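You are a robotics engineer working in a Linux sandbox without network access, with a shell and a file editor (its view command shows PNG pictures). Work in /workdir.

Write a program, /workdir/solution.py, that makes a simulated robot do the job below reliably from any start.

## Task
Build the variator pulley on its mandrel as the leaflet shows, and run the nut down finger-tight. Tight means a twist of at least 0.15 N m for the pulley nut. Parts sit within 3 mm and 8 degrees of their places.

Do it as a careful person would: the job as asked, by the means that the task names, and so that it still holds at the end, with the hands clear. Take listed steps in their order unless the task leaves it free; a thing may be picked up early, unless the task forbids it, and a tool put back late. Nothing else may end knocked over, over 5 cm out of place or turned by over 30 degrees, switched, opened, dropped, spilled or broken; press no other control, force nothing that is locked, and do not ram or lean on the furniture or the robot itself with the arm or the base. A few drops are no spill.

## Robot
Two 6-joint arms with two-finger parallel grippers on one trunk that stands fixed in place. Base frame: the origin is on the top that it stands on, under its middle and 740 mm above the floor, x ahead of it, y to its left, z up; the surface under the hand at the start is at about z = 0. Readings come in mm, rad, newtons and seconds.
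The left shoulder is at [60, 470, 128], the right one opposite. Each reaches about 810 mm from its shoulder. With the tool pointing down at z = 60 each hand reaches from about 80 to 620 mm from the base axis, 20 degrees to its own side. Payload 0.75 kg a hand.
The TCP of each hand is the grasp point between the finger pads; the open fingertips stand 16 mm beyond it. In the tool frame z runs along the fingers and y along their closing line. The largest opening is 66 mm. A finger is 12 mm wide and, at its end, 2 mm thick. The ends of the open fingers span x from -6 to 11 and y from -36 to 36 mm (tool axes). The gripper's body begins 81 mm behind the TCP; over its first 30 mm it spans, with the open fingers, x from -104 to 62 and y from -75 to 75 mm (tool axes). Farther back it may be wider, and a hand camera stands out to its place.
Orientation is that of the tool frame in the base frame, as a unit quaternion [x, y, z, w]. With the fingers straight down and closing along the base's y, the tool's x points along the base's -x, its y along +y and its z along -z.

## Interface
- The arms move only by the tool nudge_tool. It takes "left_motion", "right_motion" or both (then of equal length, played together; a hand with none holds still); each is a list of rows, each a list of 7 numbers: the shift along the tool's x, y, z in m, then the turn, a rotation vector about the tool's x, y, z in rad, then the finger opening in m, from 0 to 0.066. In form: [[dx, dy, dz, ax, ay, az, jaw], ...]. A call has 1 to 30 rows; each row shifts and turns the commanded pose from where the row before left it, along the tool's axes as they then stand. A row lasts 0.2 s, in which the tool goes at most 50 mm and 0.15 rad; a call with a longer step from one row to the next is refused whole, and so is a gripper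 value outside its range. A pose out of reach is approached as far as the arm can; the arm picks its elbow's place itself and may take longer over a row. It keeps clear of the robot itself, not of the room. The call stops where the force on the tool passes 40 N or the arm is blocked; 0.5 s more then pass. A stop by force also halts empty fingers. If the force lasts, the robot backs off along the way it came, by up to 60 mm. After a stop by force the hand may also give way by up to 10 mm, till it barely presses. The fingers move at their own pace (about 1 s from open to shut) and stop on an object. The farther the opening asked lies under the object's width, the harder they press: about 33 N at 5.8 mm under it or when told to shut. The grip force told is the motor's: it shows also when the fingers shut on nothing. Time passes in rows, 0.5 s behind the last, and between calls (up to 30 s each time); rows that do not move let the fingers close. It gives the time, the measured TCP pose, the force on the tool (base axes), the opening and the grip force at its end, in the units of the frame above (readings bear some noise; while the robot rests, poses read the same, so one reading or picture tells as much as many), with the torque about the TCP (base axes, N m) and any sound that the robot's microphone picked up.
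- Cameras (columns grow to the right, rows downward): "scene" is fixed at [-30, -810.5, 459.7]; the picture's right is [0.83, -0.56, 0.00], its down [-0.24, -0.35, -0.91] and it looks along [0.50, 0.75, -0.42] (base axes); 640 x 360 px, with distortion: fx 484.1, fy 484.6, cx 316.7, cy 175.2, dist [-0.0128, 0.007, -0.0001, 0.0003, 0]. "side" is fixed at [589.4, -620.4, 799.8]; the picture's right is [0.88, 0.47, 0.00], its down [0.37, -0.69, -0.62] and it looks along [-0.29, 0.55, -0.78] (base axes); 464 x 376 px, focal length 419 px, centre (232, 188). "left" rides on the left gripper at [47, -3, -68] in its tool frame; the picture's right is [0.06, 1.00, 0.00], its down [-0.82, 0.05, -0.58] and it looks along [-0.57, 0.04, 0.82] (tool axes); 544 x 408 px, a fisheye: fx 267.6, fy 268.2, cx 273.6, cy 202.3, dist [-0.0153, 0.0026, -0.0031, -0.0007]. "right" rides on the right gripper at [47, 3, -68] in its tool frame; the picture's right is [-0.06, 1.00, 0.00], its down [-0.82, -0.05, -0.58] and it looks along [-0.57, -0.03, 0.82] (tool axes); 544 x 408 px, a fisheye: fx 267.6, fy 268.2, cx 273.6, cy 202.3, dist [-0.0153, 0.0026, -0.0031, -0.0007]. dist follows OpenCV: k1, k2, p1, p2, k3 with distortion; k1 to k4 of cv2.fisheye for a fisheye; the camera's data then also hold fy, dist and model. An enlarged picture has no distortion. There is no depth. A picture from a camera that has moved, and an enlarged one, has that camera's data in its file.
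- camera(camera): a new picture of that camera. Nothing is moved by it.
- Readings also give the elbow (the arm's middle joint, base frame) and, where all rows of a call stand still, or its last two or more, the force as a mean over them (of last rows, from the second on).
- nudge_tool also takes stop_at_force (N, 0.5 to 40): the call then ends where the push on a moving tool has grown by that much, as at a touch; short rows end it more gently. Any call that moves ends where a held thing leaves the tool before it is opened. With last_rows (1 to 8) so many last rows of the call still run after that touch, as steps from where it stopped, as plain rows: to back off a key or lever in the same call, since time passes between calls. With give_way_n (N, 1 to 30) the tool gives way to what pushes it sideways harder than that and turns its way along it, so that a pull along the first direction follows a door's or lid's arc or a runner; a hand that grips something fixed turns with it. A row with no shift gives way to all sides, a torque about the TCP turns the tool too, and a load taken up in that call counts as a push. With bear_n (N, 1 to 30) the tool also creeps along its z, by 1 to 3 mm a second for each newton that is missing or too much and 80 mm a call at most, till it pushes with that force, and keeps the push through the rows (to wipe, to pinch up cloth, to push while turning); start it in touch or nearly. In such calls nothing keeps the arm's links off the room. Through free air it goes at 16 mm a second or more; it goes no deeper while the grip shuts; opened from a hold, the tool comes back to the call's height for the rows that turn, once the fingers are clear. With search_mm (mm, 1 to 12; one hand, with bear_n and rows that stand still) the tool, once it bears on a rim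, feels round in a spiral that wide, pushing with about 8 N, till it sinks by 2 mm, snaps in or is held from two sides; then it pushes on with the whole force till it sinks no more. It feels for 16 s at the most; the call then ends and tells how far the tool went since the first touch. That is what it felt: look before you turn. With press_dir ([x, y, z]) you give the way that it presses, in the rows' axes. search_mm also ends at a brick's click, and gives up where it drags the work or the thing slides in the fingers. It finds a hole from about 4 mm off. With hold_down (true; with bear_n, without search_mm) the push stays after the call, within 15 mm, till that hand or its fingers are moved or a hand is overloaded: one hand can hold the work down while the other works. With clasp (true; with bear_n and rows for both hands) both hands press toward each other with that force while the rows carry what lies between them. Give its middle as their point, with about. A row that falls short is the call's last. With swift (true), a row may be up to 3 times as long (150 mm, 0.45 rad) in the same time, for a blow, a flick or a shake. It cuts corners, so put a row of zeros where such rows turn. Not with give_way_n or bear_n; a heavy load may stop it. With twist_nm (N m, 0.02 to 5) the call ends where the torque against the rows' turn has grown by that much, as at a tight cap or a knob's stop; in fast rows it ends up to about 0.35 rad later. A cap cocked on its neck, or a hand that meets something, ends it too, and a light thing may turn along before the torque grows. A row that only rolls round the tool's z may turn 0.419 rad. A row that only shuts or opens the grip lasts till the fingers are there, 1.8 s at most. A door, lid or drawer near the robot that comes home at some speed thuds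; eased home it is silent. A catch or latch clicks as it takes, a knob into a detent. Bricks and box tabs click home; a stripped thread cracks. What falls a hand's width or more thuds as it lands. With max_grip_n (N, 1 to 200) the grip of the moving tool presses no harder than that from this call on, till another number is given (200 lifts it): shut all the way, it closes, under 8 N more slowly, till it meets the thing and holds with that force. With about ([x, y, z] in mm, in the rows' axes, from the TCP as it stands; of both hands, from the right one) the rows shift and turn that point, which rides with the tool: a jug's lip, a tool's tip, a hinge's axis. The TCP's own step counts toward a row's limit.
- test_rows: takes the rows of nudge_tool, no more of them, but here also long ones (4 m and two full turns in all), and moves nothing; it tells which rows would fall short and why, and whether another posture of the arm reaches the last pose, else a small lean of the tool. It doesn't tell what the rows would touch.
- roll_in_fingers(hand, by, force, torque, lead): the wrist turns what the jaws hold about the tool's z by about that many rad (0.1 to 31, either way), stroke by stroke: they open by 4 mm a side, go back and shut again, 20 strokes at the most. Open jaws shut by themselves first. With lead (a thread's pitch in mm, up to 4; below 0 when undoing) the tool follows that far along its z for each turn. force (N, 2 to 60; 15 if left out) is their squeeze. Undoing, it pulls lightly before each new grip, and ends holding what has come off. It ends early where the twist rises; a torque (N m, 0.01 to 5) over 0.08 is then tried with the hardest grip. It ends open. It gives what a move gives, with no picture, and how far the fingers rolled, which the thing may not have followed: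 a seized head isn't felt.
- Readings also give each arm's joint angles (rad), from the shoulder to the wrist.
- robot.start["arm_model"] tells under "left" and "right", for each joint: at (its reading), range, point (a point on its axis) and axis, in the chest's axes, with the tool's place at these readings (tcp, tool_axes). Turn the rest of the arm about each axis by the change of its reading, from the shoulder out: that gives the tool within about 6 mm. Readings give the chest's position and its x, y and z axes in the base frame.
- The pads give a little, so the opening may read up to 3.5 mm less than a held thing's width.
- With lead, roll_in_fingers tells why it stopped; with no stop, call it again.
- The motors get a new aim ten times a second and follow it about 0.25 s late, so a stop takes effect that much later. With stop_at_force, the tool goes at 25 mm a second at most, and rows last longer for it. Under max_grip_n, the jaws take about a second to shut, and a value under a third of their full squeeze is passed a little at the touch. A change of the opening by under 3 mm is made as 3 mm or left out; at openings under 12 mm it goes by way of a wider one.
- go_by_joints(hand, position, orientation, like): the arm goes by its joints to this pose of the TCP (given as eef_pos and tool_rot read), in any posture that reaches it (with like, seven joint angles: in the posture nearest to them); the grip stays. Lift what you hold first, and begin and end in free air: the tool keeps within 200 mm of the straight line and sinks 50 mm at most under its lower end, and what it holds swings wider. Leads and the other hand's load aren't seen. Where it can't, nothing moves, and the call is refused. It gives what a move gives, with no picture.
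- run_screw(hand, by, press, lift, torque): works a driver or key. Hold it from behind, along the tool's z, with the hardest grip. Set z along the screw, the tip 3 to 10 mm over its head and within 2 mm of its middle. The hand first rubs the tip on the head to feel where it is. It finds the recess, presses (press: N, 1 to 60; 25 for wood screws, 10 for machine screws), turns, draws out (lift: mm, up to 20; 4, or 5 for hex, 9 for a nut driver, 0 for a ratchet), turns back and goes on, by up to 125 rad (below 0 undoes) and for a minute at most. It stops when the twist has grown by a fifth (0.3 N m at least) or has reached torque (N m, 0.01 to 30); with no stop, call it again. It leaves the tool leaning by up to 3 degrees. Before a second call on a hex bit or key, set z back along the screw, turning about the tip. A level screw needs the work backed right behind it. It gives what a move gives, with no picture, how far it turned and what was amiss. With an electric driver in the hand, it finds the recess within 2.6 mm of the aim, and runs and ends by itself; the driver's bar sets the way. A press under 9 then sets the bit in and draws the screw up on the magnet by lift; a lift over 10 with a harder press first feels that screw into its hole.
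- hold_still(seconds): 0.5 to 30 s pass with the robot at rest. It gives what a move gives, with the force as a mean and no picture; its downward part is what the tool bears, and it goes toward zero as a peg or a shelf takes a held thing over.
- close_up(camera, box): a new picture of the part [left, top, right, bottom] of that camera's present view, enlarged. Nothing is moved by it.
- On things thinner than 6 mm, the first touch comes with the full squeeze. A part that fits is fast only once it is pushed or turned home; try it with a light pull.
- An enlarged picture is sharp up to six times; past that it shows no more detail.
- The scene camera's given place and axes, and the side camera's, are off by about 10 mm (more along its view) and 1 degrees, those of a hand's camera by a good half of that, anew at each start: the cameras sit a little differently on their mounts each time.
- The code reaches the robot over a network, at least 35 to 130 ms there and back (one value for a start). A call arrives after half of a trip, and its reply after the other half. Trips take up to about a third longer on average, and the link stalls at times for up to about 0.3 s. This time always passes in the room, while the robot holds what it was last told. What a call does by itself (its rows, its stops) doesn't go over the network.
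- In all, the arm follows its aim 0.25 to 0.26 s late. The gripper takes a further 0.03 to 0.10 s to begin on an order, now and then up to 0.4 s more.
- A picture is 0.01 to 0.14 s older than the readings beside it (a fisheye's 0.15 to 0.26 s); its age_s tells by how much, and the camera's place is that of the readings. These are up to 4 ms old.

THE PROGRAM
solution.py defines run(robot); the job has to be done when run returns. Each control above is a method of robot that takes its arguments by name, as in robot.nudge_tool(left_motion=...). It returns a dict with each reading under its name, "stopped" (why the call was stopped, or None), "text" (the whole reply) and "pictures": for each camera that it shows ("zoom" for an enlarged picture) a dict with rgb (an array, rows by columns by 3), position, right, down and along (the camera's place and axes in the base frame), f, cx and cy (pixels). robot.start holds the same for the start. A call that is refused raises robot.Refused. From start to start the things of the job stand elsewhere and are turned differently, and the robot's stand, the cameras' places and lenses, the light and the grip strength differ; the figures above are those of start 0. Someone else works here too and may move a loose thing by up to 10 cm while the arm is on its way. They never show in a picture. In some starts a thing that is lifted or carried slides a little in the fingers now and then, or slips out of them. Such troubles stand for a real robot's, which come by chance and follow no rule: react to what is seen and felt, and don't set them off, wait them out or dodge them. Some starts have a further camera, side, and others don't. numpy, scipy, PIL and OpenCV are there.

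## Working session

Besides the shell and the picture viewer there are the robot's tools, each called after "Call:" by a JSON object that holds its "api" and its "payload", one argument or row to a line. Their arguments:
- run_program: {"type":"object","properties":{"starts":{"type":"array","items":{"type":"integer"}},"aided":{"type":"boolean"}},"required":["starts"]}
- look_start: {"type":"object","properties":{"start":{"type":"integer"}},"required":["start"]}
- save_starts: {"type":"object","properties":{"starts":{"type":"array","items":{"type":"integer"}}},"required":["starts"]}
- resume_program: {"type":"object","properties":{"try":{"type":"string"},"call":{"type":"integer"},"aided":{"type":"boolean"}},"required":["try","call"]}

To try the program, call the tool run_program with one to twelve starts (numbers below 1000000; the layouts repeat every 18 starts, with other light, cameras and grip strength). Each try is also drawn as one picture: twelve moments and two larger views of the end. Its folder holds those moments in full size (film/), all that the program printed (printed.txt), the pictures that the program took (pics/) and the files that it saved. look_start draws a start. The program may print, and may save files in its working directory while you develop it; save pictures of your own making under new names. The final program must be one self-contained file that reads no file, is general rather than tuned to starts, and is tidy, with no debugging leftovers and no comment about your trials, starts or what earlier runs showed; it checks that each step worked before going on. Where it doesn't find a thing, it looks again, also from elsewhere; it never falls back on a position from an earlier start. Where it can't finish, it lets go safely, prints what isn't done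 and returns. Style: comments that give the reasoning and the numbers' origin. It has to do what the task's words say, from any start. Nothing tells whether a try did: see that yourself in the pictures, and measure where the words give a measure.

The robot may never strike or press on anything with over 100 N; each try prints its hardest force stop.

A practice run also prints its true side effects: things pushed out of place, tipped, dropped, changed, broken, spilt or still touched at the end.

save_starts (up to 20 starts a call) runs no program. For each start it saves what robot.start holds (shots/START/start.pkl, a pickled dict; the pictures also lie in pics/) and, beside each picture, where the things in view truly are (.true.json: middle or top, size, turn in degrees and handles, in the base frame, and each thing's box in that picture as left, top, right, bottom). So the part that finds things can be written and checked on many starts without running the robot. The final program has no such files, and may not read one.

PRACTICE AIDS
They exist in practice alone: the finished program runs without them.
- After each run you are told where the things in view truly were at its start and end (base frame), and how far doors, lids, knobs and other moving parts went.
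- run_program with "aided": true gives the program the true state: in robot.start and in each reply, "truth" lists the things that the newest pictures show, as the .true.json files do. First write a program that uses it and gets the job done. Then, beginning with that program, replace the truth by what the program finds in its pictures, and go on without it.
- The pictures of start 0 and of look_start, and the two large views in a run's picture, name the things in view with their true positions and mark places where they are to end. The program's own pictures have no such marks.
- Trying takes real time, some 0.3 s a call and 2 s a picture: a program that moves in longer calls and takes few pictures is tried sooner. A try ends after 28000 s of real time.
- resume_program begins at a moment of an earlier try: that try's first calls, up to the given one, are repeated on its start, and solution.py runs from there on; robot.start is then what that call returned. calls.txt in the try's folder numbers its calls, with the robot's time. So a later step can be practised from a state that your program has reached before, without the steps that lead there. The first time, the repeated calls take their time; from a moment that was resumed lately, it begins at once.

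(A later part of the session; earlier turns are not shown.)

```bash
cd /workdir; cat src/f_room.py src/g_hand.py
```

```text
# --------------------------------------------------------------------------
# What stands where, and where a hand fits between it.
# --------------------------------------------------------------------------

CORNER, EXTENT = np.array([-250, -700]), (1100, 1400)    # the mapped piece of table, one cell a mm
TIGHT, ROOMY, PASSING = 1, 4, 14    # mm round the fingers: least, liked, and on the move
BODY_MARGIN = 10                    # more beside the gripper's body, whose shape is known less well; half of it below


class Setback(Exception):
    """A step didn't work, but another look or another way may."""


class Part:
    def __init__(self, kind, placement):
        self.kind, self.pose = kind, placement
        self.seat = self.in_frame = None        # once it is built in: where, and its pose in the stack's frame

    @property
    def middle(self):
        return apply(self.pose, self.kind.middle)

    @property
    def triangles(self):
        return apply(self.pose, self.kind.shape.triangles)


def triangles_of(parts):
    return np.concatenate([NOTHING] + [part.triangles for part in parts])


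def cells_of(points):
    cells = np.clip(np.int32(points[..., :2] - CORNER + 0.5), 0, np.subtract(EXTENT, 1))
    return cells[..., 0], cells[..., 1]


def box_points(low, high, step):
    """Points over the surface of a box."""
    axes = [np.linspace(a, b, math.ceil((b - a) / step) + 1) for a, b in zip(low, high)]
    points = np.array(list(itertools.product(*axes)))
    return points[np.any((points == low) | (points == high), axis=1)]


# The gripper's rail, its motor housing, the camera and the wrist, in the tool's frame.
BODY = np.vstack([box_points((-35, -75, -130), (35, 75, -81), 25), box_points((-108, -30, -150), (-55, 30, -88), 25),
                  box_points((35, -18, -110), (62, 18, -62), 25), box_points((-50, -50, -250), (50, 50, -130), 34)])


@functools.cache
def finger_points(opening):
    points = []
    for side, back in itertools.product((-1, 1), (0, 3, 6, 10, 15, 21, 28, 38, 50, 65, 80)):
        ring = finger_ring(opening, side, back)
        points.append(Shape().outline(ring, 2.5 + back / 5).points)
        points.append(ring)
    return np.vstack(points)


def stand_triangles(chains):
    """The robot's own feet: a pole that leans back, and a plate with a turret under each arm."""
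    shape = Shape().lathe([(46, 0), (46, 42), (0, 42)]).lathe([(28, 42), (28, 600), (0, 600)])
    shape.box((-250, -24, 0), (0, 24, 600))
    for chain in chains:
        foot = Shape().lathe([(122, 0), (122, 20), (0, 20)]).lathe([(72, 20), (72, 170), (0, 170)])
        shape.add(foot.box((-230, -60, 0), (0, 60, 70)), pose(chain.shoulder * (1, 1, 0)))
    return shape.triangles


class Heights:
    """How high things reach over each spot. What is clear at one height is clear above it too."""

    def __init__(self, ground, triangles):
        painted = np.zeros(EXTENT, np.float32)
        tops = triangles[..., 2].max(axis=1)
        corners = np.int32(np.round((triangles[..., :2] - CORNER)[..., ::-1] * 16))
        for i in np.argsort(tops):
            cv2.fillConvexPoly(painted, corners[i], float(tops[i]), shift=4)
        self.maps = {0: np.maximum(painted, ground)}

    def under(self, points, margin=0):
        if margin not in self.maps:
            corner = round(0.55 * margin - 0.1)       # a square and a diamond make an octagon
            square = cv2.dilate(self.maps[0], np.ones((2 * (margin - corner) + 1,) * 2))
            self.maps[margin] = cv2.dilate(square, cv2.getStructuringElement(cv2.MORPH_CROSS, (3, 3)),
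                                           iterations=corner)
        return self.maps[margin][cells_of(points)]

    def overlap(self, tools, points, margin):
        """For each of a stack of poses, how much it has to rise for points that ride on it to keep their distance."""
        placed = np.float32(points) @ np.float32(tools[:, :3, :3]).swapaxes(1, 2) + np.float32(tools[:, None, :3, 3])
        return np.max(self.under(placed, margin) + margin - 1 - placed[..., 2], axis=1)

    def hand_overlap(self, tools, opening, margin, leeway=0):
        return np.maximum(self.overlap(tools, finger_points(round(opening)), margin),
                          self.overlap(tools, BODY, max(margin, ROOMY) + BODY_MARGIN) - BODY_MARGIN / 2 - leeway)


class Room:
    def __init__(self, chains):
        self.stand = stand_triangles(chains)
        self.ground = np.zeros(EXTENT, np.float32)     # the trays, the mandrel's base and the walls
        self.mandrel = self.leaflet = None
        self.parts = []

    def add_tray(self, placement):
        """The bar's ends stand out under a washer that lies on it. They count as higher, so as not to be gripped."""
        shape = Shape().add(TRAY.shape, np.eye(4))
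        for side in (-1, 1):
            shape.box((side * 13, BAR_Y - 5, 0), (side * 21, BAR_Y + 5, 26))
        self.ground = Heights(self.ground, apply(placement, shape.triangles)).maps[0]

    def things(self, without=None):
        return [thing for thing in [self.mandrel, self.leaflet] + self.parts if thing and thing is not without]

    def heights(self, without=None):
        return Heights(self.ground, np.concatenate([self.stand, triangles_of(self.things(without))]))

    def ground_at(self, point):
        return float(self.ground[cells_of(point)])

    def built(self, kind=None):
        return [part for part in self.parts if part.seat and kind in (None, part.kind)]

    def loose(self, kind):
        return [part for part in self.parts if not part.seat and part.kind is kind]


# --------------------------------------------------------------------------
# A hand: an arm with its fingers and its camera.
# --------------------------------------------------------------------------

DOWN = np.diag([-1.0, 1, -1])      # fingers straight down, the camera on the robot's side
SIGHT = unit((-0.22, 0, 1))        # in the tool: the middle of what the camera sees past the fingers
TOUCH = 8       # N; on the way down, the joints' friction reads as up to 5.5
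LOOK_TURNS = np.array([spin(Z, way) @ spin(Y, lean * DEG) @ spin(Z, roll - way) @ DOWN
                       for lean, ways in ((0, 1), (15, 8), (30, 12), (45, 12))
                       for way in np.arange(ways) * 2 * math.pi / ways for roll in np.arange(12) * 30 * DEG])


def fit_held(view, kind, tips, expected):
    """One picture can take a near edge for a far one, so a part counts as moved only if that fits clearly better."""
    firm = fit_edges([Sight(view, kind.shape)], expected, [0.6, 0.6, 0.6, 1.5, 1.5, 1.5], tips,
                     reaches=(12, 8, 5, 3, 2))
    rolls = (0, -8, 8, -16, 16, -24, 24) if kind in (FACE, PLATE) else (0,)
    guesses = [turned(tips[:3, 1] * a * DEG, tips[:3, 3]) @ expected @ turned(Z * roll * DEG)
               for a in (0, -8, 8, -16, 16, -26, 26) for roll in rolls]
    moved = best_fits(view, kind, guesses, [6, 1.5, 6, 3, 6, 5], 7, frame=tips)[0]
    say('   firm %.2f %.0f  moved %.2f %.0f' % (*firm[1:], *moved[1:]))  # DBG
    return moved if moved.support > 1.1 * firm.support + 4 else firm


class Hand(Arm):
    def __init__(self, robot, side):
        start = robot.start
        tool = pose(start[f'{side}_eef_pos'], Rotation.from_quat(start[f'{side}_tool_rot']).as_matrix())
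        self.mount = inv(tool) @ stated_pose(start['pictures'][side])
        self.lens = Lens(start['pictures'][side])
        self.table = np.zeros(3)        # its tints in this camera; the charts tell them
        self.load = self.hold = self.grip = None    # the part in the fingers, its pose in the tool, the grip's number
        self.failures = []      # tool poses at which something went wrong
        self.room = self.other = None
        self.parked = False
        super().__init__(robot, side)

    @property
    def camera(self):
        return self.tool @ self.mount

    def look(self, point=None, radius=None):
        """A picture of all that the camera sees, or an enlarged one of a ball round a point."""
        if point is None:
            picture = self.robot.camera(camera=self.side)['pictures'][self.side]
        else:
            ball = apply(inv(self.camera), point) + radius * np.vstack([np.eye(3), -np.eye(3)])
            pixels = self.lens.pixels(ball)
            low, high = pixels.min(axis=0), pixels.max(axis=0)
            # Boxes under a sixth of the picture show no more, and wide ones come out too stretched.
            half = np.clip(np.max(high - low) / 2, 46, 150)
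            middle = np.clip((low + high) / 2, half, self.lens.size - half)
            box = np.int32(np.round(np.r_[middle - half, middle + half])).tolist()
            picture = self.robot.close_up(camera=self.side, box=box)['pictures']['zoom']
        view = View(picture, self.camera, self.table)
        view.blockers = apply(self.tool, fingers_shape(self.read('grip_width')).triangles)
        return view

    def set_fingers(self, opening):
        self.opening = opening
        self.send([self.aim] * 3)
        return self.read('grip_width')

    def find_fingers(self):
        """Learn how the camera sits on its mount from how the fingers look in it."""
        sights = []
        for opening in (20, 44):
            shape = fingers_shape(self.set_fingers(opening))
            view = self.look(apply(self.tool, (0, 0, 5)), 40)
            view.camera, view.blockers = self.mount, NOTHING
            sights.append(Sight(view, shape))
        self.opening = FULL_OPENING
        depth = unit(TIP[:3, 3] - view.eye)
        slid = sorted((view.slide(shape, pose(depth * d), 14) for d in range(-12, 13, 2)), key=lambda s: -s[0])
        fit = max((fit_edges(sights, start, [8, 8, 8, 1, 1, 1], expected=np.eye(4), reaches=(12, 8, 5, 3, 2))
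                   for _, start in slid[:4]), key=lambda fit: fit.match)
        if fit.match > 0.5:
            self.mount = inv(fit.pose) @ self.mount
        return fit.match

    def upward(self, q, height):
        """The path straight up from some angles till the TCP is that high, or as far as the joints allow."""
        tool = self.chain.forward(q)
        rise = max(height - tool[2, 3], 0)
        path = (self.chain.reaching(raised(tool, h)) for h in np.linspace(0, rise, math.ceil(rise / 20) + 1)[1:])
        return [q, *itertools.takewhile(self.chain.allows, path)]

    def across(self, start, end):
        """The path by joints between two sets of angles, in steps that fit a row."""
        shift = norm(self.chain.forward(end)[:3, 3] - self.chain.forward(start)[:3, 3])
        return list(np.linspace(start, end, math.ceil(max(shift / 30, np.abs(end - start).max() / 0.11, 1)) + 1))

    def passes(self, path, heights, margin):
        """Whether hand and load keep that far aside of everything, or well above it."""
        tools = raised(np.array([self.chain.forward(q) for q in path]), margin - PASSING)
        if self.load and heights.overlap(tools, apply(self.hold, self.load.kind.corners), margin).max() > 0:
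            return False
        return heights.hand_overlap(tools, max(self.opening, self.read('grip_width')), margin).max() <= 0

    def way(self, start, goal, heights):
        """Three legs from some angles to others: up, across as low as is clear, and down. None if there are none."""
        # A hand may have come to rest just inside a wall's margin, so at last its own place goes unchecked.
        for margin, height, first in [*itertools.product((PASSING, ROOMY), range(0, 340, 15), [0]),
                                      *itertools.product([ROOMY], (200, 260, 320), [1])]:
            up, down = self.upward(start, height), self.upward(goal, height)[::-1]
            middle = self.across(up[-1], down[0])
            if self.chain.allows(np.array(middle[1:]), 0.3).all() and self.passes(middle[first:], heights, margin):
                return [up[1:], middle[1:], down[1:]]
        return None

    @property
    def parking(self):
        """In front of the arm's own shoulder, out of the other hand's way."""
        return pose(self.chain.shoulder * (1, 1, 0) + (240, 0, 270), DOWN)

    def park(self):
        self.route(self.parking)
        self.parked = True

    def travel(self, tool):
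        if not self.other.parked:
            self.other.park()
        self.parked = False
        self.route(tool)

    def route(self, tool):
        goal, heights = self.chain.reaching(tool), self.room.heights(self.load)
        legs = self.way(self.q, goal, heights)
        if not legs:
            by = self.chain.reaching(self.parking)
            there, onward = self.way(self.q, by, heights), self.way(by, goal, heights)
            if not (there and onward):
                raise Setback('there is no clear way')
            legs = there + onward
        legs = [leg for leg in legs if leg]
        for leg in legs:
            self.drive(leg, rest=2 * (leg is legs[-1]), learn=leg is legs[-1])
            if norm(self.tool[:3, 3] - self.chain.forward(leg[-1])[:3, 3]) > 15:
                raise Setback(f'the {self.side} hand fell short')

    def drive(self, path, **options):
        if not self.follow(path, **options):
            raise Setback(f"the {self.side} hand was stopped: {self.reply['stopped'] or 'out of reach'}")

    def move(self, tool):
        """Go straight to a pose close by."""
        start, step = self.tool, difference(tool, self.tool)
        count = math.ceil(max(norm(step[:3]) / 12, norm(step[3:]) / 0.06, 1))
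        self.drive([self.chain.reaching(displaced(start, step * (i + 1) / count)) for i in range(count)], rest=1)

    def height_over(self, tool):
        return self.tool[2, 3] - tool[2, 3]

    def creep(self, tool, tolerance):
        """Come down to just above a pose in ever shorter steps, each of which mends the last one's error."""
        for attempt in range(3):
            if attempt:
                self.move(raised(tool, 10))
            for _ in range(8):
                height, aside = self.height_over(tool), norm((self.tool - tool)[:2, 3])
                say('   creep %.1f %.2f' % (height, aside))  # DBG
                if height < 1.2 or (height < 4 and aside < tolerance):
                    break
                self.move(raised(tool, max(0.5 * height - 1, 0)))
                if self.read('contact_force')[2] > TOUCH + 2:
                    raise Setback('something is in the way')
            if aside < 1.6 * tolerance:
                return

    def sink(self, tool, beyond):
        """Go down to a pose, and a little beyond, without feedback, so that what is met can guide the hand.

        The arm gives by 1 mm for 1.5 N. A step that falls short under a greater force than its
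        friction has met something. Tells how high over the pose it ends.
        """
        aim = height = self.height_over(tool)
        last = None
        while height > 1 - beyond and height - aim < 12:
            step = np.clip(aim + beyond, 1.5, 5)
            aim -= step
            q = self.chain.reaching(raised(tool, aim))
            self.drive([q], learn=False, start=last)
            last, before, height = q, height, self.height_over(tool)
            say('   sink %.1f' % aim, (self.tool - tool)[:3, 3], self.read('contact_force'))  # DBG
            if before - height < 0.6 * step and self.read('contact_force')[2] > TOUCH - 2 * (aim < 0.1 - beyond):
                break
        return height

    def slide(self, tool, shifts):
        """Go through some shifts from a pose, without feedback."""
        self.drive([self.chain.reaching(pose(shift) @ tool) for shift in shifts], learn=False)
        say('   wiggle', (self.tool - tool)[:3, 3], self.read('contact_force'))  # DBG

    def rub(self, tool, shifts):
        """Move sideways, by these shifts from a pose, under a light push on what the hand has met."""
        self.slide(raised(tool, self.height_over(tool) - 3), shifts)

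    def close_on(self, tool, width, wider=0):
        """Come down round something that wide, and shut the fingers on it."""
        opening = self.opening
        self.creep(raised(tool, 4), 0.9)
        if self.sink(tool, 0) > 2.6:        # half of what the fingers get hold of on a hub
            raise Setback('the fingers met something')
        self.set_fingers(0)
        say('  grip', self.read('grip_width'), self.read('finger_force'), (self.tool - tool)[:3, 3])  # DBG
        if not -5 < self.read('grip_width') - width < 1.5 + wider:      # the pads give by up to 3.5 mm
            self.set_fingers(opening)
            raise Setback('the fingers missed it')

    @contextlib.contextmanager
    def gripping(self, tool, width):
        """Hold something that stays on the mandrel, and let go of it whatever happens."""
        opening = self.opening
        self.close_on(tool, width)
        try:
            yield
        finally:
            stopped = self.reply['stopped']
            self.set_fingers(opening)
            if stopped:
                self.resynchronise()

    def rise(self, height):
        """Lift the open hand. Where a finger still touched a part, the robot takes that for a loss and stops once."""
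        above = raised(self.tool, height)
        try:
            self.move(above)
        except Setback:
            self.resynchronise()
            self.move(above)

    def inspect_load(self):
        """See how the part lies in the fingers: as it was taken, or slid along them, tipped or rolled between them."""
        kind, tips, expected = self.load.kind, self.tool @ pose(TIP[:3, 3]), self.tool @ self.hold
        view = self.look(apply(expected, kind.middle), kind.radius + 8)
        dump_hold(view, self, kind, tips, expected)  # DBG
        fit = fit_held(view, kind, tips, expected)
        hold = inv(self.tool) @ kind.equivalent(fit.pose, expected)
        say('  hold', round(fit.match, 2), round(fit.support), difference(hold, self.hold) / [1, 1, 1, DEG, DEG, DEG], self.read('grip_width'))  # DBG
        keep('hold', view, [(kind.shape, fit.pose)])  # DBG
        if fit.match > 0.5:
            self.hold = hold
        return fit.match > 0.5

    def would_see(self, tool, points):
        """The share of some points that the camera would see from a pose, past the fingers and their load."""
        camera = tool @ self.mount
        hiding = np.concatenate([fingers_shape(self.read('grip_width')).triangles,
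                                 apply(self.hold, self.load.kind.shape.triangles)])
        rays = points - camera[:3, 3]
        free = first_hit(camera[:3, 3], unit(rays), apply(tool, hiding)) > np.linalg.norm(rays, axis=1)
        return np.mean(free & self.lens.shows(self.lens.pixels(apply(inv(camera), points)), 12))

    def viewpoints(self, point, distance, without=None):
        """Poses from which the camera sees a point from so far, and how awkward each is."""
        sights = LOOK_TURNS @ SIGHT
        tools = pose(point - distance * sights - LOOK_TURNS @ self.mount[:3, 3], LOOK_TURNS)
        heights = self.room.heights(without)
        line = self.mount[:3, 3] + np.arange(0, distance - 45, 6)[:, None] * SIGHT
        free = np.maximum(heights.hand_overlap(tools, FULL_OPENING, 2 * PASSING),
                          heights.overlap(tools, line, ROOMY)) <= 0
        return tools, np.where(free, self.chain.strain(tools), np.inf), sights
```

```bash
cd /workdir; cat src/k_stack.py src/m_nut.py; 
```

```text
# --------------------------------------------------------------------------
# The pulley on its mandrel.
# --------------------------------------------------------------------------

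class Seat:
    """A place in the stack's frame, and how far above it a part that comes down first meets something."""

    def __init__(self, kind, placement, entry):
        self.kind, self.pose, self.entry = kind, placement, entry


PLATE_Z = SEAT_Z + BUSH_HEIGHT
WASHER_Z = PLATE_Z + PLATE_HEIGHT
TIGHT_Z = WASHER_Z + WASHER_HEIGHT      # the nut's foot when it is run down
THREAD_Z = 98.2                         # and when it rests on the start of the thread
MOST_OFFSET = 2 * DEG                   # between notch and rib: 1.3 mm, which a guide's tapered ends can make up
DRAWN_YAW = -88.5 * DEG                 # of a rib in the leaflet, less the 1.5 degrees that the nut drags it round
MOST_ASKEW = 2.5 * DEG                  # 1.6 mm at the guides, about half of what is allowed
SEATS = ([Seat(BUSH, pose(Z * SEAT_Z), TIP_Z - SEAT_Z), Seat(FACE, pose(Z * SEAT_Z), BUSH_HEIGHT)]
         # A roller lies across its channel, at the inner end of the slope.
         + [Seat(ROLLER, turned(Z * a * DEG) @ pose((26.8, 0, SEAT_Z + 23.4), spin(X, 90 * DEG)), 9)
            for a in range(30, 360, 60)]
         + [Seat(PLATE, pose(Z * PLATE_Z), TIP_Z - PLATE_Z)]
         + [Seat(GUIDE, turned(Z * a * DEG) @ pose((37.1, 0, SEAT_Z + 25.5)), 12.5) for a in range(0, 360, 120)]
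         + [Seat(WASHER, pose(Z * WASHER_Z), TIP_Z - WASHER_Z), Seat(NUT, pose(Z * THREAD_Z), TIP_Z - THREAD_Z)])


class Stack:
    """Its frame stands at the mandrel's foot, with x toward a rib of the sliding face."""

    def __init__(self, room):
        self.room = room
        self.frame = room.mandrel.pose @ turned(Z * DRAWN_YAW)

    @property
    def askew(self):
        """How far the pulley is turned from the way the leaflet draws it."""
        return wrap(heading((inv(self.room.mandrel.pose) @ self.frame)[:, 0]) - DRAWN_YAW, 120 * DEG)

    @property
    def middle(self):
        return apply(self.frame, Z * 70)

    def distance(self, point):
        return norm((point - self.middle)[:2])

    def empty_seats(self, kind=None):
        return [seat for seat in SEATS
                if kind in (None, seat.kind) and all(part.seat is not seat for part in self.room.parts)]

    def model(self, without=None):
        """Rollers, guides and the nut have play, so they only hide things; their edges would mislead."""
        shape = Shape().add(POST, np.eye(4))
        for part in self.room.built():
            if part is not without:
                shape.add(part.kind.shape, part.in_frame, edges=part.kind not in (ROLLER, GUIDE, NUT))
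        return Kind('stack', 1, shape, [Z], 3)

    def put(self, part, seat, in_frame):
        part.seat, part.in_frame, part.pose = seat, in_frame, self.frame @ in_frame

    def look(self, hand):
        return hand.look(self.middle, 62)

    def locate(self, view, height, hiding=NOTHING):
        """Set the frame by a picture, so that it is right at that height for the hand that took it."""
        turns = (0, -5, 5, -10, 10, -20, 20) if self.room.built(FACE) else (0,)
        point, model = apply(self.frame, Z * height), self.model()
        fit = best_fits(view, model, [self.frame @ turned(Z * a * DEG) for a in turns],
                        [10, 10, 5, 0.4, 0.4, 6], 12, hiding, keep=len(turns), frame=pose(point))[0]
        say('  stack', round(fit.match, 2), round(fit.support), apply(fit.pose, Z * height) - point, difference(fit.pose, self.frame)[3:] / DEG)  # DBG
        keep('stack', view, [(model.shape, fit.pose)])  # DBG
        if fit.match < 0.5:
            raise Setback('the mandrel does not look as it should')
        self.frame = upright(apply(fit.pose, Z * height) - Z * height, heading(fit.pose[:, 0]))
        self.room.mandrel.pose[:3, 3] = self.frame[:3, 3]
        for part in self.room.built():
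            part.pose = self.frame @ part.in_frame

    def inspect(self, view, part, spread, steps=(np.eye(4),)):
        """Fit a part against the rest, from where it should be or such steps off it. The pose is told in the frame."""
        dump('inspect', view, self, part)  # DBG
        self.locate(view, part.middle[2])
        hiding = apply(self.frame, self.model(without=part).shape.triangles)
        scale = view.scale(part.middle)
        fit = max((fit_edges([Sight(view, part.kind.shape, hiding)], part.pose @ step, spread, pose(part.middle),
                             reaches=(2.5 * scale, 1.7 * scale, scale, 3, 2)) for step in steps),
                  key=lambda fit: fit.match)
        keep('seated', view, [(part.kind.shape, fit.pose), (self.model(without=part).shape, self.frame)])  # DBG
        # An empty channel or notch has much the same edges as a full one, but not its colour.
        coloured = view.coloured(part.kind, fit.pose, hiding)
        say('   colour', round(coloured, 2))  # DBG
        fit = fit._replace(match=fit.match * (coloured > LEAST_COLOUR))
        return fit._replace(pose=inv(self.frame) @ part.kind.equivalent(fit.pose, part.pose))

    def confirms(self, view, part):
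        """Whether a picture shows a part in its seat.

        One picture tells little about depth. The post or a rib holds a part sideways, so
        what is off is taken to be its height; only a roller could be off sideways instead.
        """
        kind, seat = part.kind, part.seat.pose
        fit = self.inspect(view, part, [1.5, 1.5, 0.2, 1.5, 1.5, 2] if kind is ROLLER else [0.4, 0.4, 3, 3, 3, 4])
        there = kind.equivalent(fit.pose, seat)
        shift, tilt = kind.mismatch(there, seat)[0], angle_between(there[:3, 2], seat[:3, 2])
        say('  SEATED', kind.name, round(fit.match, 2), round(fit.support), round(shift, 1), round(tilt / DEG, 1), difference(there, seat) / [1, 1, 1, DEG, DEG, DEG])  # DBG
        good = fit.match > 0.63 and fit.support > 45 and shift < 3.2 and tilt < 7 * DEG
        if good and kind in (PLATE, NUT):
            self.put(part, part.seat, upright(seat[:3, 3], heading(there[:, 0])))
        if good and kind is PLATE:
            self.check_ribs(view, part)
        return good

    def check_ribs(self, view, plate):
        """The plate counts as loose, to be put on anew, unless its notches stand over the ribs."""
        face, hiding = self.room.built(FACE)[0], np.concatenate([plate.triangles, apply(self.frame, POST.triangles)])
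        fit = max((fit_edges([Sight(view, FACE.shape, hiding)], face.pose @ turned(Z * a * DEG),
                             [0.3, 0.3, 0.3, 0.1, 0.1, 2], pose(face.middle), reaches=(6, 4, 3, 2))
                   for a in range(-8, 9, 2)), key=lambda fit: fit.support)
        self.frame = self.frame @ turned(Z * heading((inv(face.pose) @ fit.pose)[:, 0]))
        plate.in_frame = inv(self.frame) @ plate.pose
        say('  RIBS', round(fit.match, 2), round(heading(plate.in_frame[:, 0]) / DEG, 1))  # DBG
        if abs(heading(plate.in_frame[:, 0])) > MOST_OFFSET:
            plate.seat = None

    def adopt(self, view, kind):
        """Take in a missing part if a picture shows it in an empty seat."""
        for seat in self.empty_seats(kind):
            part = Part(kind, self.frame @ seat.pose)
            self.put(part, seat, seat.pose)
            self.room.parts.append(part)
            with contextlib.suppress(Setback):
                if self.confirms(view, part):
                    return True
            self.room.parts.remove(part)
        return False

    def perches(self, kind):
        """Where a part may have come to rest on the pulley: caught on the post, or lying on top."""
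        ring = apply(self.frame, [polar(33, a * DEG) for a in range(30, 360, 60)])
        seat = self.empty_seats(kind)[0]
        foot = seat.pose[2, 3]
        levels = np.arange(foot, foot + seat.entry + 4, 8)
        on_post = [] if kind in (ROLLER, GUIDE) else apply(self.frame, Z * levels[:, None])
        return [*on_post, *(ring + Z * self.room.heights().under(ring)[:, None])]


# --------------------------------------------------------------------------
# Running the nut down, in strokes of the hand's last joint.
# --------------------------------------------------------------------------

PITCH = 1.25            # of the M12 fine thread
STROKE = 240 * DEG      # four flats; it fits the joint's range wherever the flats stand
SEATED_TWIST = 0.12     # N m that end a fast stroke; the twist rises by as much again before the hand stands
TIGHT_TWIST = 0.27      # N m over the joint's friction: well above the 0.15 asked, as it is read to about 0.05
LEAST_TWIST = 0.18      # will do where a weak grip is pried open before that
LOOSE_GRIP = 30         # mm; the fingers pass the nut's corners by 4 mm a side


class NutRunner:
    def __init__(self, hands, stack):
        self.hands, self.stack = hands, stack
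        self.hand = self.tool = None
        self.frictions = [0.05]     # the torque that is read at the end of free strokes
        self.stage, self.twist = self.run_down, 0.0

    @property
    def nut(self):
        return self.stack.room.built(NUT)[0]

    @property
    def gap(self):
        """Between the nut and the washer."""
        return self.nut.in_frame[2, 3] - TIGHT_Z

    def measure(self, hand):
        """See how high the nut stands and where its flats are."""
        steps = [upright(Z * z, a * DEG) for z in (0, -2, 2) for a in (0, -20, 20)]
        fit = self.stack.inspect(self.stack.look(hand), self.nut, [0.4, 0.4, 3, 1, 1, 15], steps)
        say('  NUT', round(fit.match, 2), round(fit.support), round(self.gap, 2), fit.pose[:3, 3] - Z * TIGHT_Z, difference(fit.pose, self.nut.in_frame)[3:] / DEG)  # DBG
        if fit.match < 0.55:
            raise Setback('it cannot be made out')
        self.stack.put(self.nut, self.nut.seat, upright(Z * fit.pose[2, 3], heading(fit.pose[:, 0])))

    def on_flats(self, hand, roll):
        """The tool's pose on the pair of flats for which the last joint is nearest to that angle."""
        return min(self.nut.pose @ NUT.symmetries @ NUT.grips[0],
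                   key=lambda tool: abs(hand.chain.reaching(tool)[ROLL] - roll))

    @contextlib.contextmanager
    def gripped(self, roll):
        """Hold the nut with the last joint near that angle, and keep track of how far it is turned."""
        hand = self.hand = min(self.hands, key=lambda hand: (hand.chain.strain(raised(self.on_flats(hand, 0), 10)),
                                                             norm(self.nut.middle - hand.chain.shoulder)))
        hand.opening = LOOSE_GRIP
        hand.travel(raised(self.on_flats(hand, roll), 26))
        self.measure(hand)
        tool = self.on_flats(hand, roll)
        with hand.gripping(tool, NUT.widths[0]):
            self.tool, before = raised(tool, hand.height_over(tool)), hand.q[ROLL]
            yield hand
            angle = hand.q[ROLL] - before
            drop = min(PITCH * angle / (2 * math.pi), max(self.gap, 0))
            self.stack.put(self.nut, self.nut.seat, self.nut.in_frame @ upright(-Z * drop, -angle))

    def turn(self, angles, push=0, **options):
        """Take the hand along the thread, clockwise by these angles from where it took hold."""
        path = [raised(turned(-Z * a, self.nut.middle) @ self.tool, -push - PITCH * a / (2 * math.pi)) for a in angles]
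        free = self.hand.follow([self.hand.chain.reaching(tool) for tool in path], learn=False, **options)
        say('  turn', round(angles[-1] / DEG), round(difference(self.tool, self.hand.tool)[5] / DEG), (self.hand.reply['stopped'] or '')[:70], (self.hand.tool - path[-1])[:3, 3], self.hand.read('grip_width'), self.hand.read('contact_force'), self.hand.read('wrist_torque'))  # DBG
        return free

    def run_down(self):
        """One fast stroke; at half the speed when the nut is about to seat."""
        with self.gripped(-STROKE / 2) as hand:
            stroke = STROKE if self.gap > 1.2 else STROKE / 2
            push = 3 * (self.gap > THREAD_Z - TIGHT_Z - 1.5)        # 3 mm, some 5 N, start the thread
            if self.turn(np.linspace(0, stroke, 31)[1:], push, twist_nm=SEATED_TWIST):
                self.frictions.append(hand.read('wrist_torque')[2])
            else:
                self.stage = self.tighten

    def tighten(self):
        """Turn on in small steps till the twist is there, or till the flats begin to pry the fingers open."""
        with self.gripped(-STROKE / 4) as hand:
            width, friction, twists = hand.read('grip_width'), np.clip(np.median(self.frictions), 0, 0.15), [0, 0]
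            for angle in np.arange(4, 90, 4) * DEG:
                if not self.turn([angle], rest=3):
                    break
                twists.append(hand.read('wrist_torque')[2] - friction)
                if np.mean(twists[-2:]) > TIGHT_TWIST or hand.read('grip_width') > width + 0.5:
                    break
        self.twist = np.convolve(twists, [0.5, 0.5]).max()
        say('  TWIST', round(self.twist, 2), friction, round(self.gap, 2))  # DBG
        if self.twist > LEAST_TWIST:
            self.stage = self.back_off if self.gap > 1.5 else None
        elif self.twist < SEATED_TWIST:
            self.stage = self.run_down

    def back_off(self):
        """The nut binds before it is down: undo a stroke, to start afresh."""
        with self.gripped(STROKE / 2):
            self.turn(np.linspace(0, -STROKE, 31)[1:], twist_nm=2 * TIGHT_TWIST)
        self.stage = self.run_down
```

```bash
cd /workdir; cat src/n_job.py; 
```

```text
# --------------------------------------------------------------------------
# The job.
# --------------------------------------------------------------------------

ATTEMPTS = 24       # at one seat; setting a part down on the way, and looking for it, count as one each
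MISSES = 2          # with one grip, before the part is set down to be taken anew
STROKES = 36        # at the nut, which needs about a dozen


class GivenUp(Exception):
    """Nothing is left to try."""


class Job:
    def __init__(self, robot):
        self.hands = [Hand(robot, 'left'), Hand(robot, 'right')]
        self.room = Room([hand.chain for hand in self.hands])
        for hand, other in zip(self.hands, self.hands[::-1]):
            hand.room, hand.other = self.room, other
        self.lookout, self.stack = Lookout(self.hands, self.room), None
        self.lost = None            # the kind of a part that went missing, and where
        self.misses = 0             # how often the part in the hand has failed to go in
        self.turns_left = 3         # of the whole pulley, back to how the leaflet draws it
        self.scrapes_left = 3       # at parts that are out of reach

    def run(self):
        self.lookout.survey()
        self.stack = Stack(self.room)
        say('survey', self.hands[0].reply['t'], [(p.kind.name, p.middle) for p in self.room.parts], self.room.mandrel.pose[:3, 3], [h.chain.offsets / DEG for h in self.hands])  # DBG
        pickle.dump(dict(ground=cv2.imencode('.png', np.uint16(self.room.ground * 10))[1], things=[(p.kind.name, p.pose) for p in self.room.things()], offsets=[h.chain.offsets for h in self.hands]), open('room.pkl', 'wb'))  # DBG
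        runner, attempts = NutRunner(self.hands, self.stack), collections.Counter()
        while runner.stage:
            seat = next(iter(self.stack.empty_seats()), None)
            attempts[seat] += 1
            if attempts[seat] > (ATTEMPTS if seat else STROKES):
                raise GivenUp(f'the {seat.kind.name} could not be built in' if seat
                              else 'the nut could not be tightened')
            try:
                if seat:
                    self.advance(seat)
                else:
                    runner.stage()
            except Setback as setback:
                print(f'{(seat.kind if seat else NUT).name}: {setback}')
                say('SETBACK', setback)  # DBG
                self.recover()
        print(f'The pulley is built, and the nut is down and tight with about {runner.twist:.2f} N m.')
        say('DONE', round(runner.twist, 2), round(runner.gap, 2))  # DBG

    def advance(self, seat):
        """Do the next thing that a seat needs."""
        hand = next((hand for hand in self.hands if hand.load), None)
        if hand:
            self.deliver(hand, seat)
        elif self.lost or not self.room.loose(seat.kind):
            self.search(*self.lost or [seat.kind])
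        elif seat.kind is WASHER and abs(self.stack.askew) > MOST_ASKEW and self.turns_left:
            self.turns_left -= 1
            self.turn_back()
        elif part := self.stranded():
            self.scrapes_left -= 1
            self.draw_in(part)
        else:
            self.deliver(self.take(self.choose(seat)), seat)

    def recover(self):
        """Take note of a part that has left the fingers, and lift the hands clear."""
        for hand in self.hands:
            if not hand.parked:
                hand.resynchronise()
                if hand.load and hand.set_fingers(0) < 1:
                    self.abandon(hand)
                with contextlib.suppress(Setback):
                    hand.move(raised(hand.tool, np.clip(170 - hand.tool[2, 3], 10, 50)))

    def withdraw(self):
        """Put down what is still held, and take the hands away from the work."""
        for hand in sorted(self.hands, key=lambda hand: not hand.load):
            for attempt in range(6):
                try:
                    if hand.load and attempt < 3:
                        self.set_down(hand, self.plan(hand.load).any_stop(hand))
                    elif hand.load:
                        corners = apply(hand.hold, hand.load.kind.corners)
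                        rise = self.room.heights(hand.load).overlap(hand.tool[None], corners, TIGHT)[0]
                        self.let_down(hand, raised(hand.tool, rise))
                    hand.park()
                    break
                except Setback:
                    self.recover()

    def lose(self, part, place):
        self.room.parts.remove(part)
        self.lost = part.kind, place

    def abandon(self, hand):
        """Open the hand, and count its part as missing."""
        self.lose(hand.load, hand.tool[:3, 3])
        hand.set_fingers(max(hand.load.kind.widths[hand.grip], hand.read('grip_width')) + 2 * SNUG)
        hand.load = None

    def search(self, kind, near=None):
        """Look for a missing part: first round the place where it was last, then everywhere."""
        self.lost = None
        say('search', kind.name, near)  # DBG
        if near is not None:
            if self.stack.distance(near) < 70:
                self.search_stack(kind)
            self.lookout.search_round(kind, near)
        for y in (220, 140, 320):
            if kind in self.lookout.missing() and not self.room.loose(kind):
                self.lookout.sweep(self.lookout.chart_table(y))
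                self.search_stack(kind)
        if kind in self.lookout.missing() and not self.room.loose(kind):
            raise GivenUp(f'no {kind.name} was found')

    def search_stack(self, kind):
        """A part that is lost over the pulley may have fallen into a seat, or lie on top."""
        stack, sides = self.stack, []
        for slant in (10, 35):
            if kind in self.lookout.missing():
                with contextlib.suppress(Setback):
                    view = stack.look(self.lookout.visit(stack.middle, 190, slant, sides))
                    sides.append(unit(stack.middle - view.eye))
                    if not stack.adopt(view, kind):
                        self.lookout.find_on(view, kind, stack.perches(kind))

    def plan(self, part):
        seat = self.stack.empty_seats(part.kind)[0]
        return Plan(self.hands, self.room, part, self.stack.frame @ seat.pose, seat.entry)

    def hemmed_in(self, seat):
        """A part beside the mandrel that is easier to move away now than to reach once this seat is filled."""
        for part in self.room.parts if seat.kind is FACE else ():
            if part.kind is not FACE and not part.seat and self.stack.distance(part.middle) < CROWDED:
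                self.room.parts.append(Part(seat.kind, self.stack.frame @ seat.pose))
                later = self.plan(part).first_grip(True).cost
                self.room.parts.pop()
                if self.plan(part).first_grip(True).cost < later - 2 * STOP_COST:
                    return [part]
        return []

    def choose(self, seat):
        """The part to fetch for a seat, and how: straight if one can be, else by way of the table."""
        parts = self.room.loose(seat.kind)
        in_the_way = [part for part in parts if self.stack.distance(part.middle) < 56]
        plans = [self.plan(part) for part in in_the_way or self.hemmed_in(seat) or parts]
        picks = [plan.first_grip(False) for plan in plans]
        if min(pick.cost for pick in picks) > STOP_COST:
            for plan in plans[1:]:
                plan.stops = plans[0].stops     # they differ only in the little room that each part takes
            picks += [plan.first_grip(True) for plan in plans]
        if min(pick.cost for pick in picks) > 3 * STOP_COST:
            picks += [plan.first_grip(True, skew) for plan in plans for skew in SKEWS]
        pick = min(picks, key=lambda pick: pick.cost)
        say('choose', pick.plan.kind.name, round(pick.cost, 1), pick.hand.side, pick.grip, 'skew', rotvec(pick.skew.turn) / DEG, pick.plan.part.middle, max(h.reply['t'] for h in self.hands))  # DBG
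        return pick

    def stranded(self):
        """A part that no grip reaches, if there is one and the plate lies on top to be borrowed."""
        if self.scrapes_left and self.room.built(PLATE) and not self.room.built(GUIDE):
            return next((part for part in self.room.parts if not part.seat and self.plan(part).is_stranded()), None)
        return None

    def draw_in(self, part):
        """Take the ramp plate off the mandrel again, and scrape a part in with its rim. The plate goes back next."""
        hand = min(self.hands, key=lambda hand: norm(hand.chain.shoulder - part.middle))
        plan, plate = self.plan(part), self.room.built(PLATE)[0]
        tool, _ = plan.scraping(hand, inv(PLATE.grips[SCRAPER_GRIPS[0]]))
        plate.seat = None
        self.take(self.plan(plate).grip_as(hand, SCRAPER_GRIPS))
        hand.travel(raised(tool, 2 * HOVER))
        hand.inspect_load()
        tool, way = plan.scraping(hand, hand.hold)
        self.lose(part, part.middle + 0.7 * way[-1])
        hand.move(raised(tool, HOVER))
        hand.creep(tool, 1.5)
        # At the end the rim backs off by 10 mm, so that it doesn't topple the part as it rises.
        hand.slide(tool, [*way, *way[:-6:-1]])
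        hand.rise(2 * HOVER)

    def take(self, pick):
        cost, plan, hand, placement, grip, skew = pick
        if cost == np.inf:
            self.lose(plan.part, plan.part.middle)      # it may not lie as it seemed to
            raise Setback('no grip on it is within reach')
        part, kind, width = plan.part, plan.kind, plan.kind.widths[grip]
        approach = kind.grips[grip] @ skew.turn
        tool = placement @ approach
        roomy = plan.heights.hand_overlap(tool[None], width + skew.wider + kind.spare, TIGHT, skew.leeway)[0] <= SLACK
        hand.opening = width + skew.wider + (kind.spare if roomy else SNUG)
        hand.failures.append(tool)      # until it has worked
        hand.travel(raised(tool, HOVER + kind.radius))
        view = hand.look(part.middle, kind.radius + 14)
        near = [thing for thing in self.room.things(part) if norm(thing.middle - part.middle) < thing.kind.radius + 70]
        fit = best_fits(view, kind, [turned(Z * a * DEG, part.middle) @ placement for a in (0, -8, 8)],
                        [12, 12, 3, 3, 3, 8], 12, triangles_of(near), keep=2)[0]
        part.pose = kind.equivalent(fit.pose, placement)
        shift, turn = kind.mismatch(part.pose, placement)
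        say('  hover', round(fit.match, 2), round(fit.support), difference(part.pose, placement) / [1, 1, 1, DEG, DEG, DEG])  # DBG
        keep('hover', view, [(kind.shape, fit.pose)])  # DBG
        say('  colour', round(view.coloured(kind, fit.pose, triangles_of(near)), 2))  # DBG
        if fit.match < 0.55 or shift > 8 or turn > 12 or not shows_colour(view, kind, fit.pose, triangles_of(near)):
            self.lose(part, apply(placement, kind.middle))
            raise Setback('it is not as it was')
        hand.close_on(part.pose @ approach, width, skew.wider)
        hand.load, hand.hold, hand.grip, self.misses = part, inv(hand.tool) @ part.pose, grip, 0
        hand.hold[1, 3] = inv(approach)[1, 3]       # the fingers centre it between them
        try:
            hand.move(raised(hand.tool, 30))
        except Setback:     # it has slipped out, or the fingers have caught what it lies on
            self.abandon(hand)
            raise
        if not skew.wider or hand.read('grip_width') < width:
            hand.hold = skew.turn @ hand.hold       # and as a rule they turn it square, once it hangs free
        else:
            self.misses = MISSES
        hand.failures.pop()
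        hand.inspect_load()
        return hand

    def deliver(self, hand, seat):
        """Take the held part to its seat, or to the table if it needs another grip or its turn hasn't come."""
        goal, final = self.plan(hand.load).destination(hand, self.misses >= MISSES or hand.load.kind is not seat.kind)
        say('deliver', hand.side, final, goal[:3, 3], 'lean %.0f' % (angle_between((goal @ inv(hand.hold))[:3, 2], -Z) / DEG))  # DBG
        hand.failures.append(goal @ inv(hand.hold))
        self.misses += 1
        if final:
            self.build_in(hand, seat, inv(self.stack.frame) @ goal)
        else:
            part = hand.load
            self.set_down(hand, goal)
            if self.misses > 1 and not self.lost:       # it would not go in, so it may not lie as it seemed to
                self.lose(part, part.middle)
        hand.failures.pop()

    def let_go(self, hand, placement, rise):
        part, hand.load = hand.load, None
        part.pose = placement
        hand.set_fingers(hand.read('grip_width') + SNUG + 2.5)      # the pads give 1.5 mm of that
        hand.rise(rise)

    def set_down(self, hand, goal):
        hand.travel(raised(goal @ inv(hand.hold), HOVER))
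        if hand.inspect_load():
            tool = goal @ inv(hand.hold)
            hand.creep(raised(tool, 3), 1.5)
            if hand.sink(tool, 4.5) > 4:
                raise Setback('something is in the way')
            self.let_go(hand, goal, HOVER)
        else:
            self.let_down(hand, goal @ inv(hand.hold))

    def let_down(self, hand, tool):
        """However a part lies in the fingers, it is safe to let go of once it touches."""
        hand.sink(tool, 15)
        self.abandon(hand)
        hand.rise(2 * HOVER)

    def look_past_load(self, hand, hover, height):
        """Find the stack from as near a pose as the held part allows."""
        tip = apply(self.stack.frame, hexagon(9, TIP_Z))
        back, aside = unit(np.cross(Z, hover[:3, 1])), unit(hover[:3, 1] * (1, 1, 0))
        shifts = [back * b + aside * a for b in (0, -12, 12, -24, 24) for a in (0, -40, 40, -70, 70, -100, 100)]
        tools = pose(np.array(shifts)) @ hover
        free = hand.chain.allows(np.array([hand.chain.reaching(tool) for tool in tools]), 2)
        heights = self.room.heights(hand.load)
        free &= heights.hand_overlap(tools, hand.read('grip_width'), 2 * ROOMY) <= 0
        free &= heights.overlap(tools, apply(hand.hold, hand.load.kind.corners), 2 * ROOMY) <= 0
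        cost = [norm(shift) - 150 * hand.would_see(hand.chain.forward(hand.chain.reaching(tool)), tip) + 300 * (not ok)
                for shift, tool, ok in zip(shifts, tools, free)]
        hand.travel(tools[np.argmin(cost)])
        self.stack.locate(self.stack.look(hand), height, apply(hand.tool @ hand.hold, hand.load.kind.shape.triangles))

    def build_in(self, hand, seat, placement):
        """Lower the held part into its seat, where it is to lie like that in the stack's frame."""
        part, stack = hand.load, self.stack
        foot = apply(placement, part.kind.corners)[:, 2].min()
        clear = TIP_Z + 16 - foot

        def seated():
            return stack.frame @ placement @ inv(hand.hold)

        self.look_past_load(hand, raised(seated(), clear), foot + seat.entry)
        hand.move(raised(seated(), clear))
        if not hand.inspect_load():
            raise Setback('it cannot be made out in the fingers')
        tool = seated()
        hand.creep(raised(tool, seat.entry + 2), 0.5)
        left = hand.sink(tool, 3)
        for size in (2, 3, 4):      # a part that stands on an edge is rubbed about till it finds its opening
            if left > 2.2:
                # A guide is only moved toward its rib, which stops it over the notch;
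                # sideways it would drag the plate round.
                outward = (stack.frame @ placement)[:3, 0]
                hand.rub(tool, [size * math.sin(a) * -outward if part.kind is GUIDE else polar(size, a)
                                for a in np.arange(1, 9) * 45 * DEG] + [np.zeros(3)])
                left = hand.sink(tool, 3)
        if left > 2.2:
            hand.move(raised(tool, clear))
            raise Setback(f'it stuck {left:.0f} mm above its seat')
        self.let_go(hand, stack.frame @ placement, max(TIP_Z + 30 - hand.tool[2, 3], 30))
        stack.put(part, seat, placement)
        self.verify(hand, part)

    def turn_back(self):
        """The pulley spins freely, and each part that goes in nudges it round. Turn it back by the plate's hub."""
        stack, plate = self.stack, self.room.built(PLATE)[0]
        _, _, hand, placement, grip, _ = Plan(self.hands, self.room, plate, plate.pose, 0).first_grip(False)
        on_hub = inv(stack.frame) @ placement @ PLATE.grips[grip]
        hand.opening = PLATE.widths[grip] + PLATE.spare
        hand.travel(raised(stack.frame @ on_hub, 2 * HOVER))
        stack.locate(stack.look(hand), WASHER_Z)
        say('turn back', round(stack.askew / DEG, 1))  # DBG
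        with hand.gripping(stack.frame @ on_hub, PLATE.widths[grip]):
            hand.move(turned(-Z * stack.askew, stack.middle) @ hand.tool)
        hand.rise(2 * HOVER)
        stack.locate(stack.look(hand), WASHER_Z)
        say('turned back', round(stack.askew / DEG, 1))  # DBG

    def verify(self, hand, part):
        """See that a part is in its seat: from where the hand is, and if that isn't clear, from two other sides."""
        sides = []
        for attempt in range(3):
            with contextlib.suppress(Setback):
                if attempt:
                    hand = self.lookout.visit(part.middle, 170, 25, sides)
                sides.append(unit(part.middle - hand.camera[:3, 3]))
                if self.stack.confirms(self.stack.look(hand), part):
                    return
        self.lose(part, part.middle)
        raise Setback('it is not in its seat')


def run(robot):
    job = Job(robot)
    try:
        job.run()
    except (GivenUp, Setback, robot.Refused) as reason:
        left = collections.Counter(seat.kind.name for seat in (job.stack.empty_seats() if job.stack else SEATS))
        print(f'Not done: {reason}. Still to do:', *(f'{n} x {name},' for name, n in left.items()),
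              'tightening the nut.')
        say('NOT DONE', reason)  # DBG
    job.withdraw()
    pickle.dump(ARMLOG, open('arm.pkl', 'wb'))  # DBG
```

```bash
cd /workdir; sed -n 1,400p runs/053_start1008/out.txt | grep -n -B3 -A45 "choose sliding face 0.5 right 68" | cut -c1-200 | head -120; ls runs/053_start1008 | head -30
```

```text
117-   creep 3.8 0.24
118-   sink 2.8 [0.191 0.869 5.715] [-0.4, -2.1, 8.2]
119-SETBACK the fingers met something
120:choose sliding face 0.5 right 68 skew [0. 0. 0.] [162.976  34.887  12.446] 358.6
121-  hover 0.8 391 [ 1.194 -0.126  5.132 -0.637 -4.586  0.872]
122-    [k013]
123-  colour 0.96
124-   creep 71.8 2.44
125-   creep 35.7 5.28
126-   creep 16.4 3.62
127-   creep 6.4 3.54
128-   creep 1.9 3.98
129-   creep -0.7 4.17
130-   creep 11.5 4.13
131-   creep 5.2 4.66
132-   creep 1.7 4.52
133-   creep -2.2 4.26
134-   creep 13.4 3.43
135-   creep 5.2 4.30
136-   creep -0.2 4.03
137-   sink 0.0 [ 3.905 -0.688  0.414] [0.3, 2.1, 2.8]
138-  grip 27.7 29.7 [ 3.109 -0.389  0.138]
139-   firm 0.81 355  moved 0.81 355
140-  hold 0.81 355 [-0.204 -0.121  0.073  0.018  0.442  0.812] 27.7
141-    [k014]
142-deliver right True [ 392.951 -111.47    44.911] lean 6
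143-  stack 0.0 0 [0. 0. 0.] [0. 0. 0.]
144-    [k015]
145-SETBACK the mandrel does not look as it should
146-deliver right True [ 392.951 -111.47    44.911] lean 6
147-  stack 0.0 0 [0. 0. 0.] [0. 0. 0.]
148-    [k016]
149-SETBACK the mandrel does not look as it should
150-deliver right False [ 250. -100.    0.] lean 6
151-   firm 0.81 356  moved 0.82 357
152-  hold 0.81 356 [ 0.046  0.007  0.021 -0.033  0.164  0.013] 27.7
153-    [k017]
154-   creep 22.6 0.86
155-   creep 11.3 0.40
156-   creep 4.5 0.69
157-   creep 1.0 0.22
158-   sink -1.0 [-0.038  0.049 -0.179] [0.4, 2.2, 4.0]
159-   sink -4.5 [ 0.027  0.099 -0.235] [-0.1, 1.1, 10.2]
160-search sliding face [ 250. -100.   19.]
161-examine [ 248. -100.    0.] 116 [('sliding face', 0.82, 430), ('sliding face', 0.81, 429)]
162-choose sliding face 0.0 right 13 skew [0. 0. 0.] [ 249.107 -100.211   18.502] 435.1
163-  hover 0.82 414 [ 0.142 -0.088 -0.182  0.353 -0.102 -0.156]
164-    [k018]
165-  colour 0.96
arm.pkl
calls.txt
d001_look.pkl
d002_look.pkl
d003_look.pkl
d004_look.pkl
d005_look.pkl
d006_look.pkl
d007_look.pkl
d008_look.pkl
d009_look.pkl
d010_look.pkl
d011_look.pkl
d012_look.pkl
d013_look.pkl
d014_look.pkl
d015_look.pkl
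d016_look.pkl
d017_look.pkl
d018_hold.pkl
d019_hold.pkl
d020_hold.pkl
d021_hold.pkl
d022_inspect.pkl
d023_hold.pkl
d024_hold.pkl
d025_look.pkl
d026_hold.pkl
d027_hold.pkl
d028_inspect.pkl
```

```bash
cd /workdir; grep -B25 -A12 SETBACK runs/053_start1011/out.txt | cut -c1-200 | head -120
```

```text
  SEATED nut 0.81 163 0.3 1.3 [-0.141 -0.219  0.236 -1.035  0.831 -0.618]
  stack 0.72 78 [ 0.312 -0.117 -0.014] [0.022 0.325 0.091]
    [k094]
    [k095]
   colour 0.96
  NUT 0.8 159 7.2 [-0.147 -0.029  6.778] [ 1.542 -0.391  0.484]
   creep 21.8 2.29
   creep 11.3 3.04
   creep 4.2 0.59
   creep 1.2 0.45
   sink 0.2 [ 0.153 -0.384  0.427] [-4.2, -6.9, -0.5]
  grip 18.2 21.1 [ 0.626 -0.221  0.168]
  turn 240 -120  [-0.063  0.716  3.254] 18.2 [15.3, 21.5, 3.5] [-0.34, 0.12, 0.01]
  stack 0.74 85 [ 0.126  0.126 -0.277] [-0.034  0.414  0.106]
    [k096]
    [k097]
   colour 0.98
  NUT 0.79 155 5.95 [-0.033 -0.066  6.446] [ 1.334 -0.264 -0.41 ]
   creep 23.6 1.50
   creep 10.4 0.13
   creep 3.0 1.69
   creep 0.7 1.37
   sink 0.0 [ 0.652 -0.498 -0.045] [14.2, 21.1, 3.6]
  grip 18.2 20.8 [ 0.568 -0.542 -0.126]
  turn 240 -120  [-0.426  0.673  2.885] 18.2 [7.3, 11.0, -0.1] [0.05, -0.02, 0.04]
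SETBACK the right hand fell short
  stack 0.72 78 [ 0.075 -0.079  0.012] [-0.089  0.388  0.175]
    [k098]
    [k099]
   colour 0.98
  NUT 0.79 155 5.61 [-0.053 -0.066  5.623] [ 1.438 -0.25   0.852]
   creep 14.9 2.32
   creep 7.8 1.98
   creep 4.6 0.92
   creep 0.7 0.74
   sink 0.0 [-0.724 -0.666 -3.776] [5.2, 7.8, 3.8]
  grip 23.0 21.2 [-1.775  0.604 -4.862]
SETBACK the fingers missed it
  stack 0.73 82 [-0.281 -0.129  0.327] [ 0.161  0.229 -0.125]
    [k100]
    [k101]
   colour 0.98
  NUT 0.77 148 5.62 [-0.225 -0.013  5.322] [  1.311  -0.283 -11.487]
   creep 21.6 3.15
   creep 5.5 1.00
   creep 2.5 0.41
   sink 1.5 [ 0.166 -0.247  2.127] [14.8, 21.6, 4.5]
   sink 0.0 [0.411 0.106 1.683] [13.8, 21.1, 3.9]
   sink -1.5 [-0.306 -0.928 -1.934] [15.4, 21.2, 4.2]
  grip 18.2 21.3 [-0.667 -0.212 -1.689]
```

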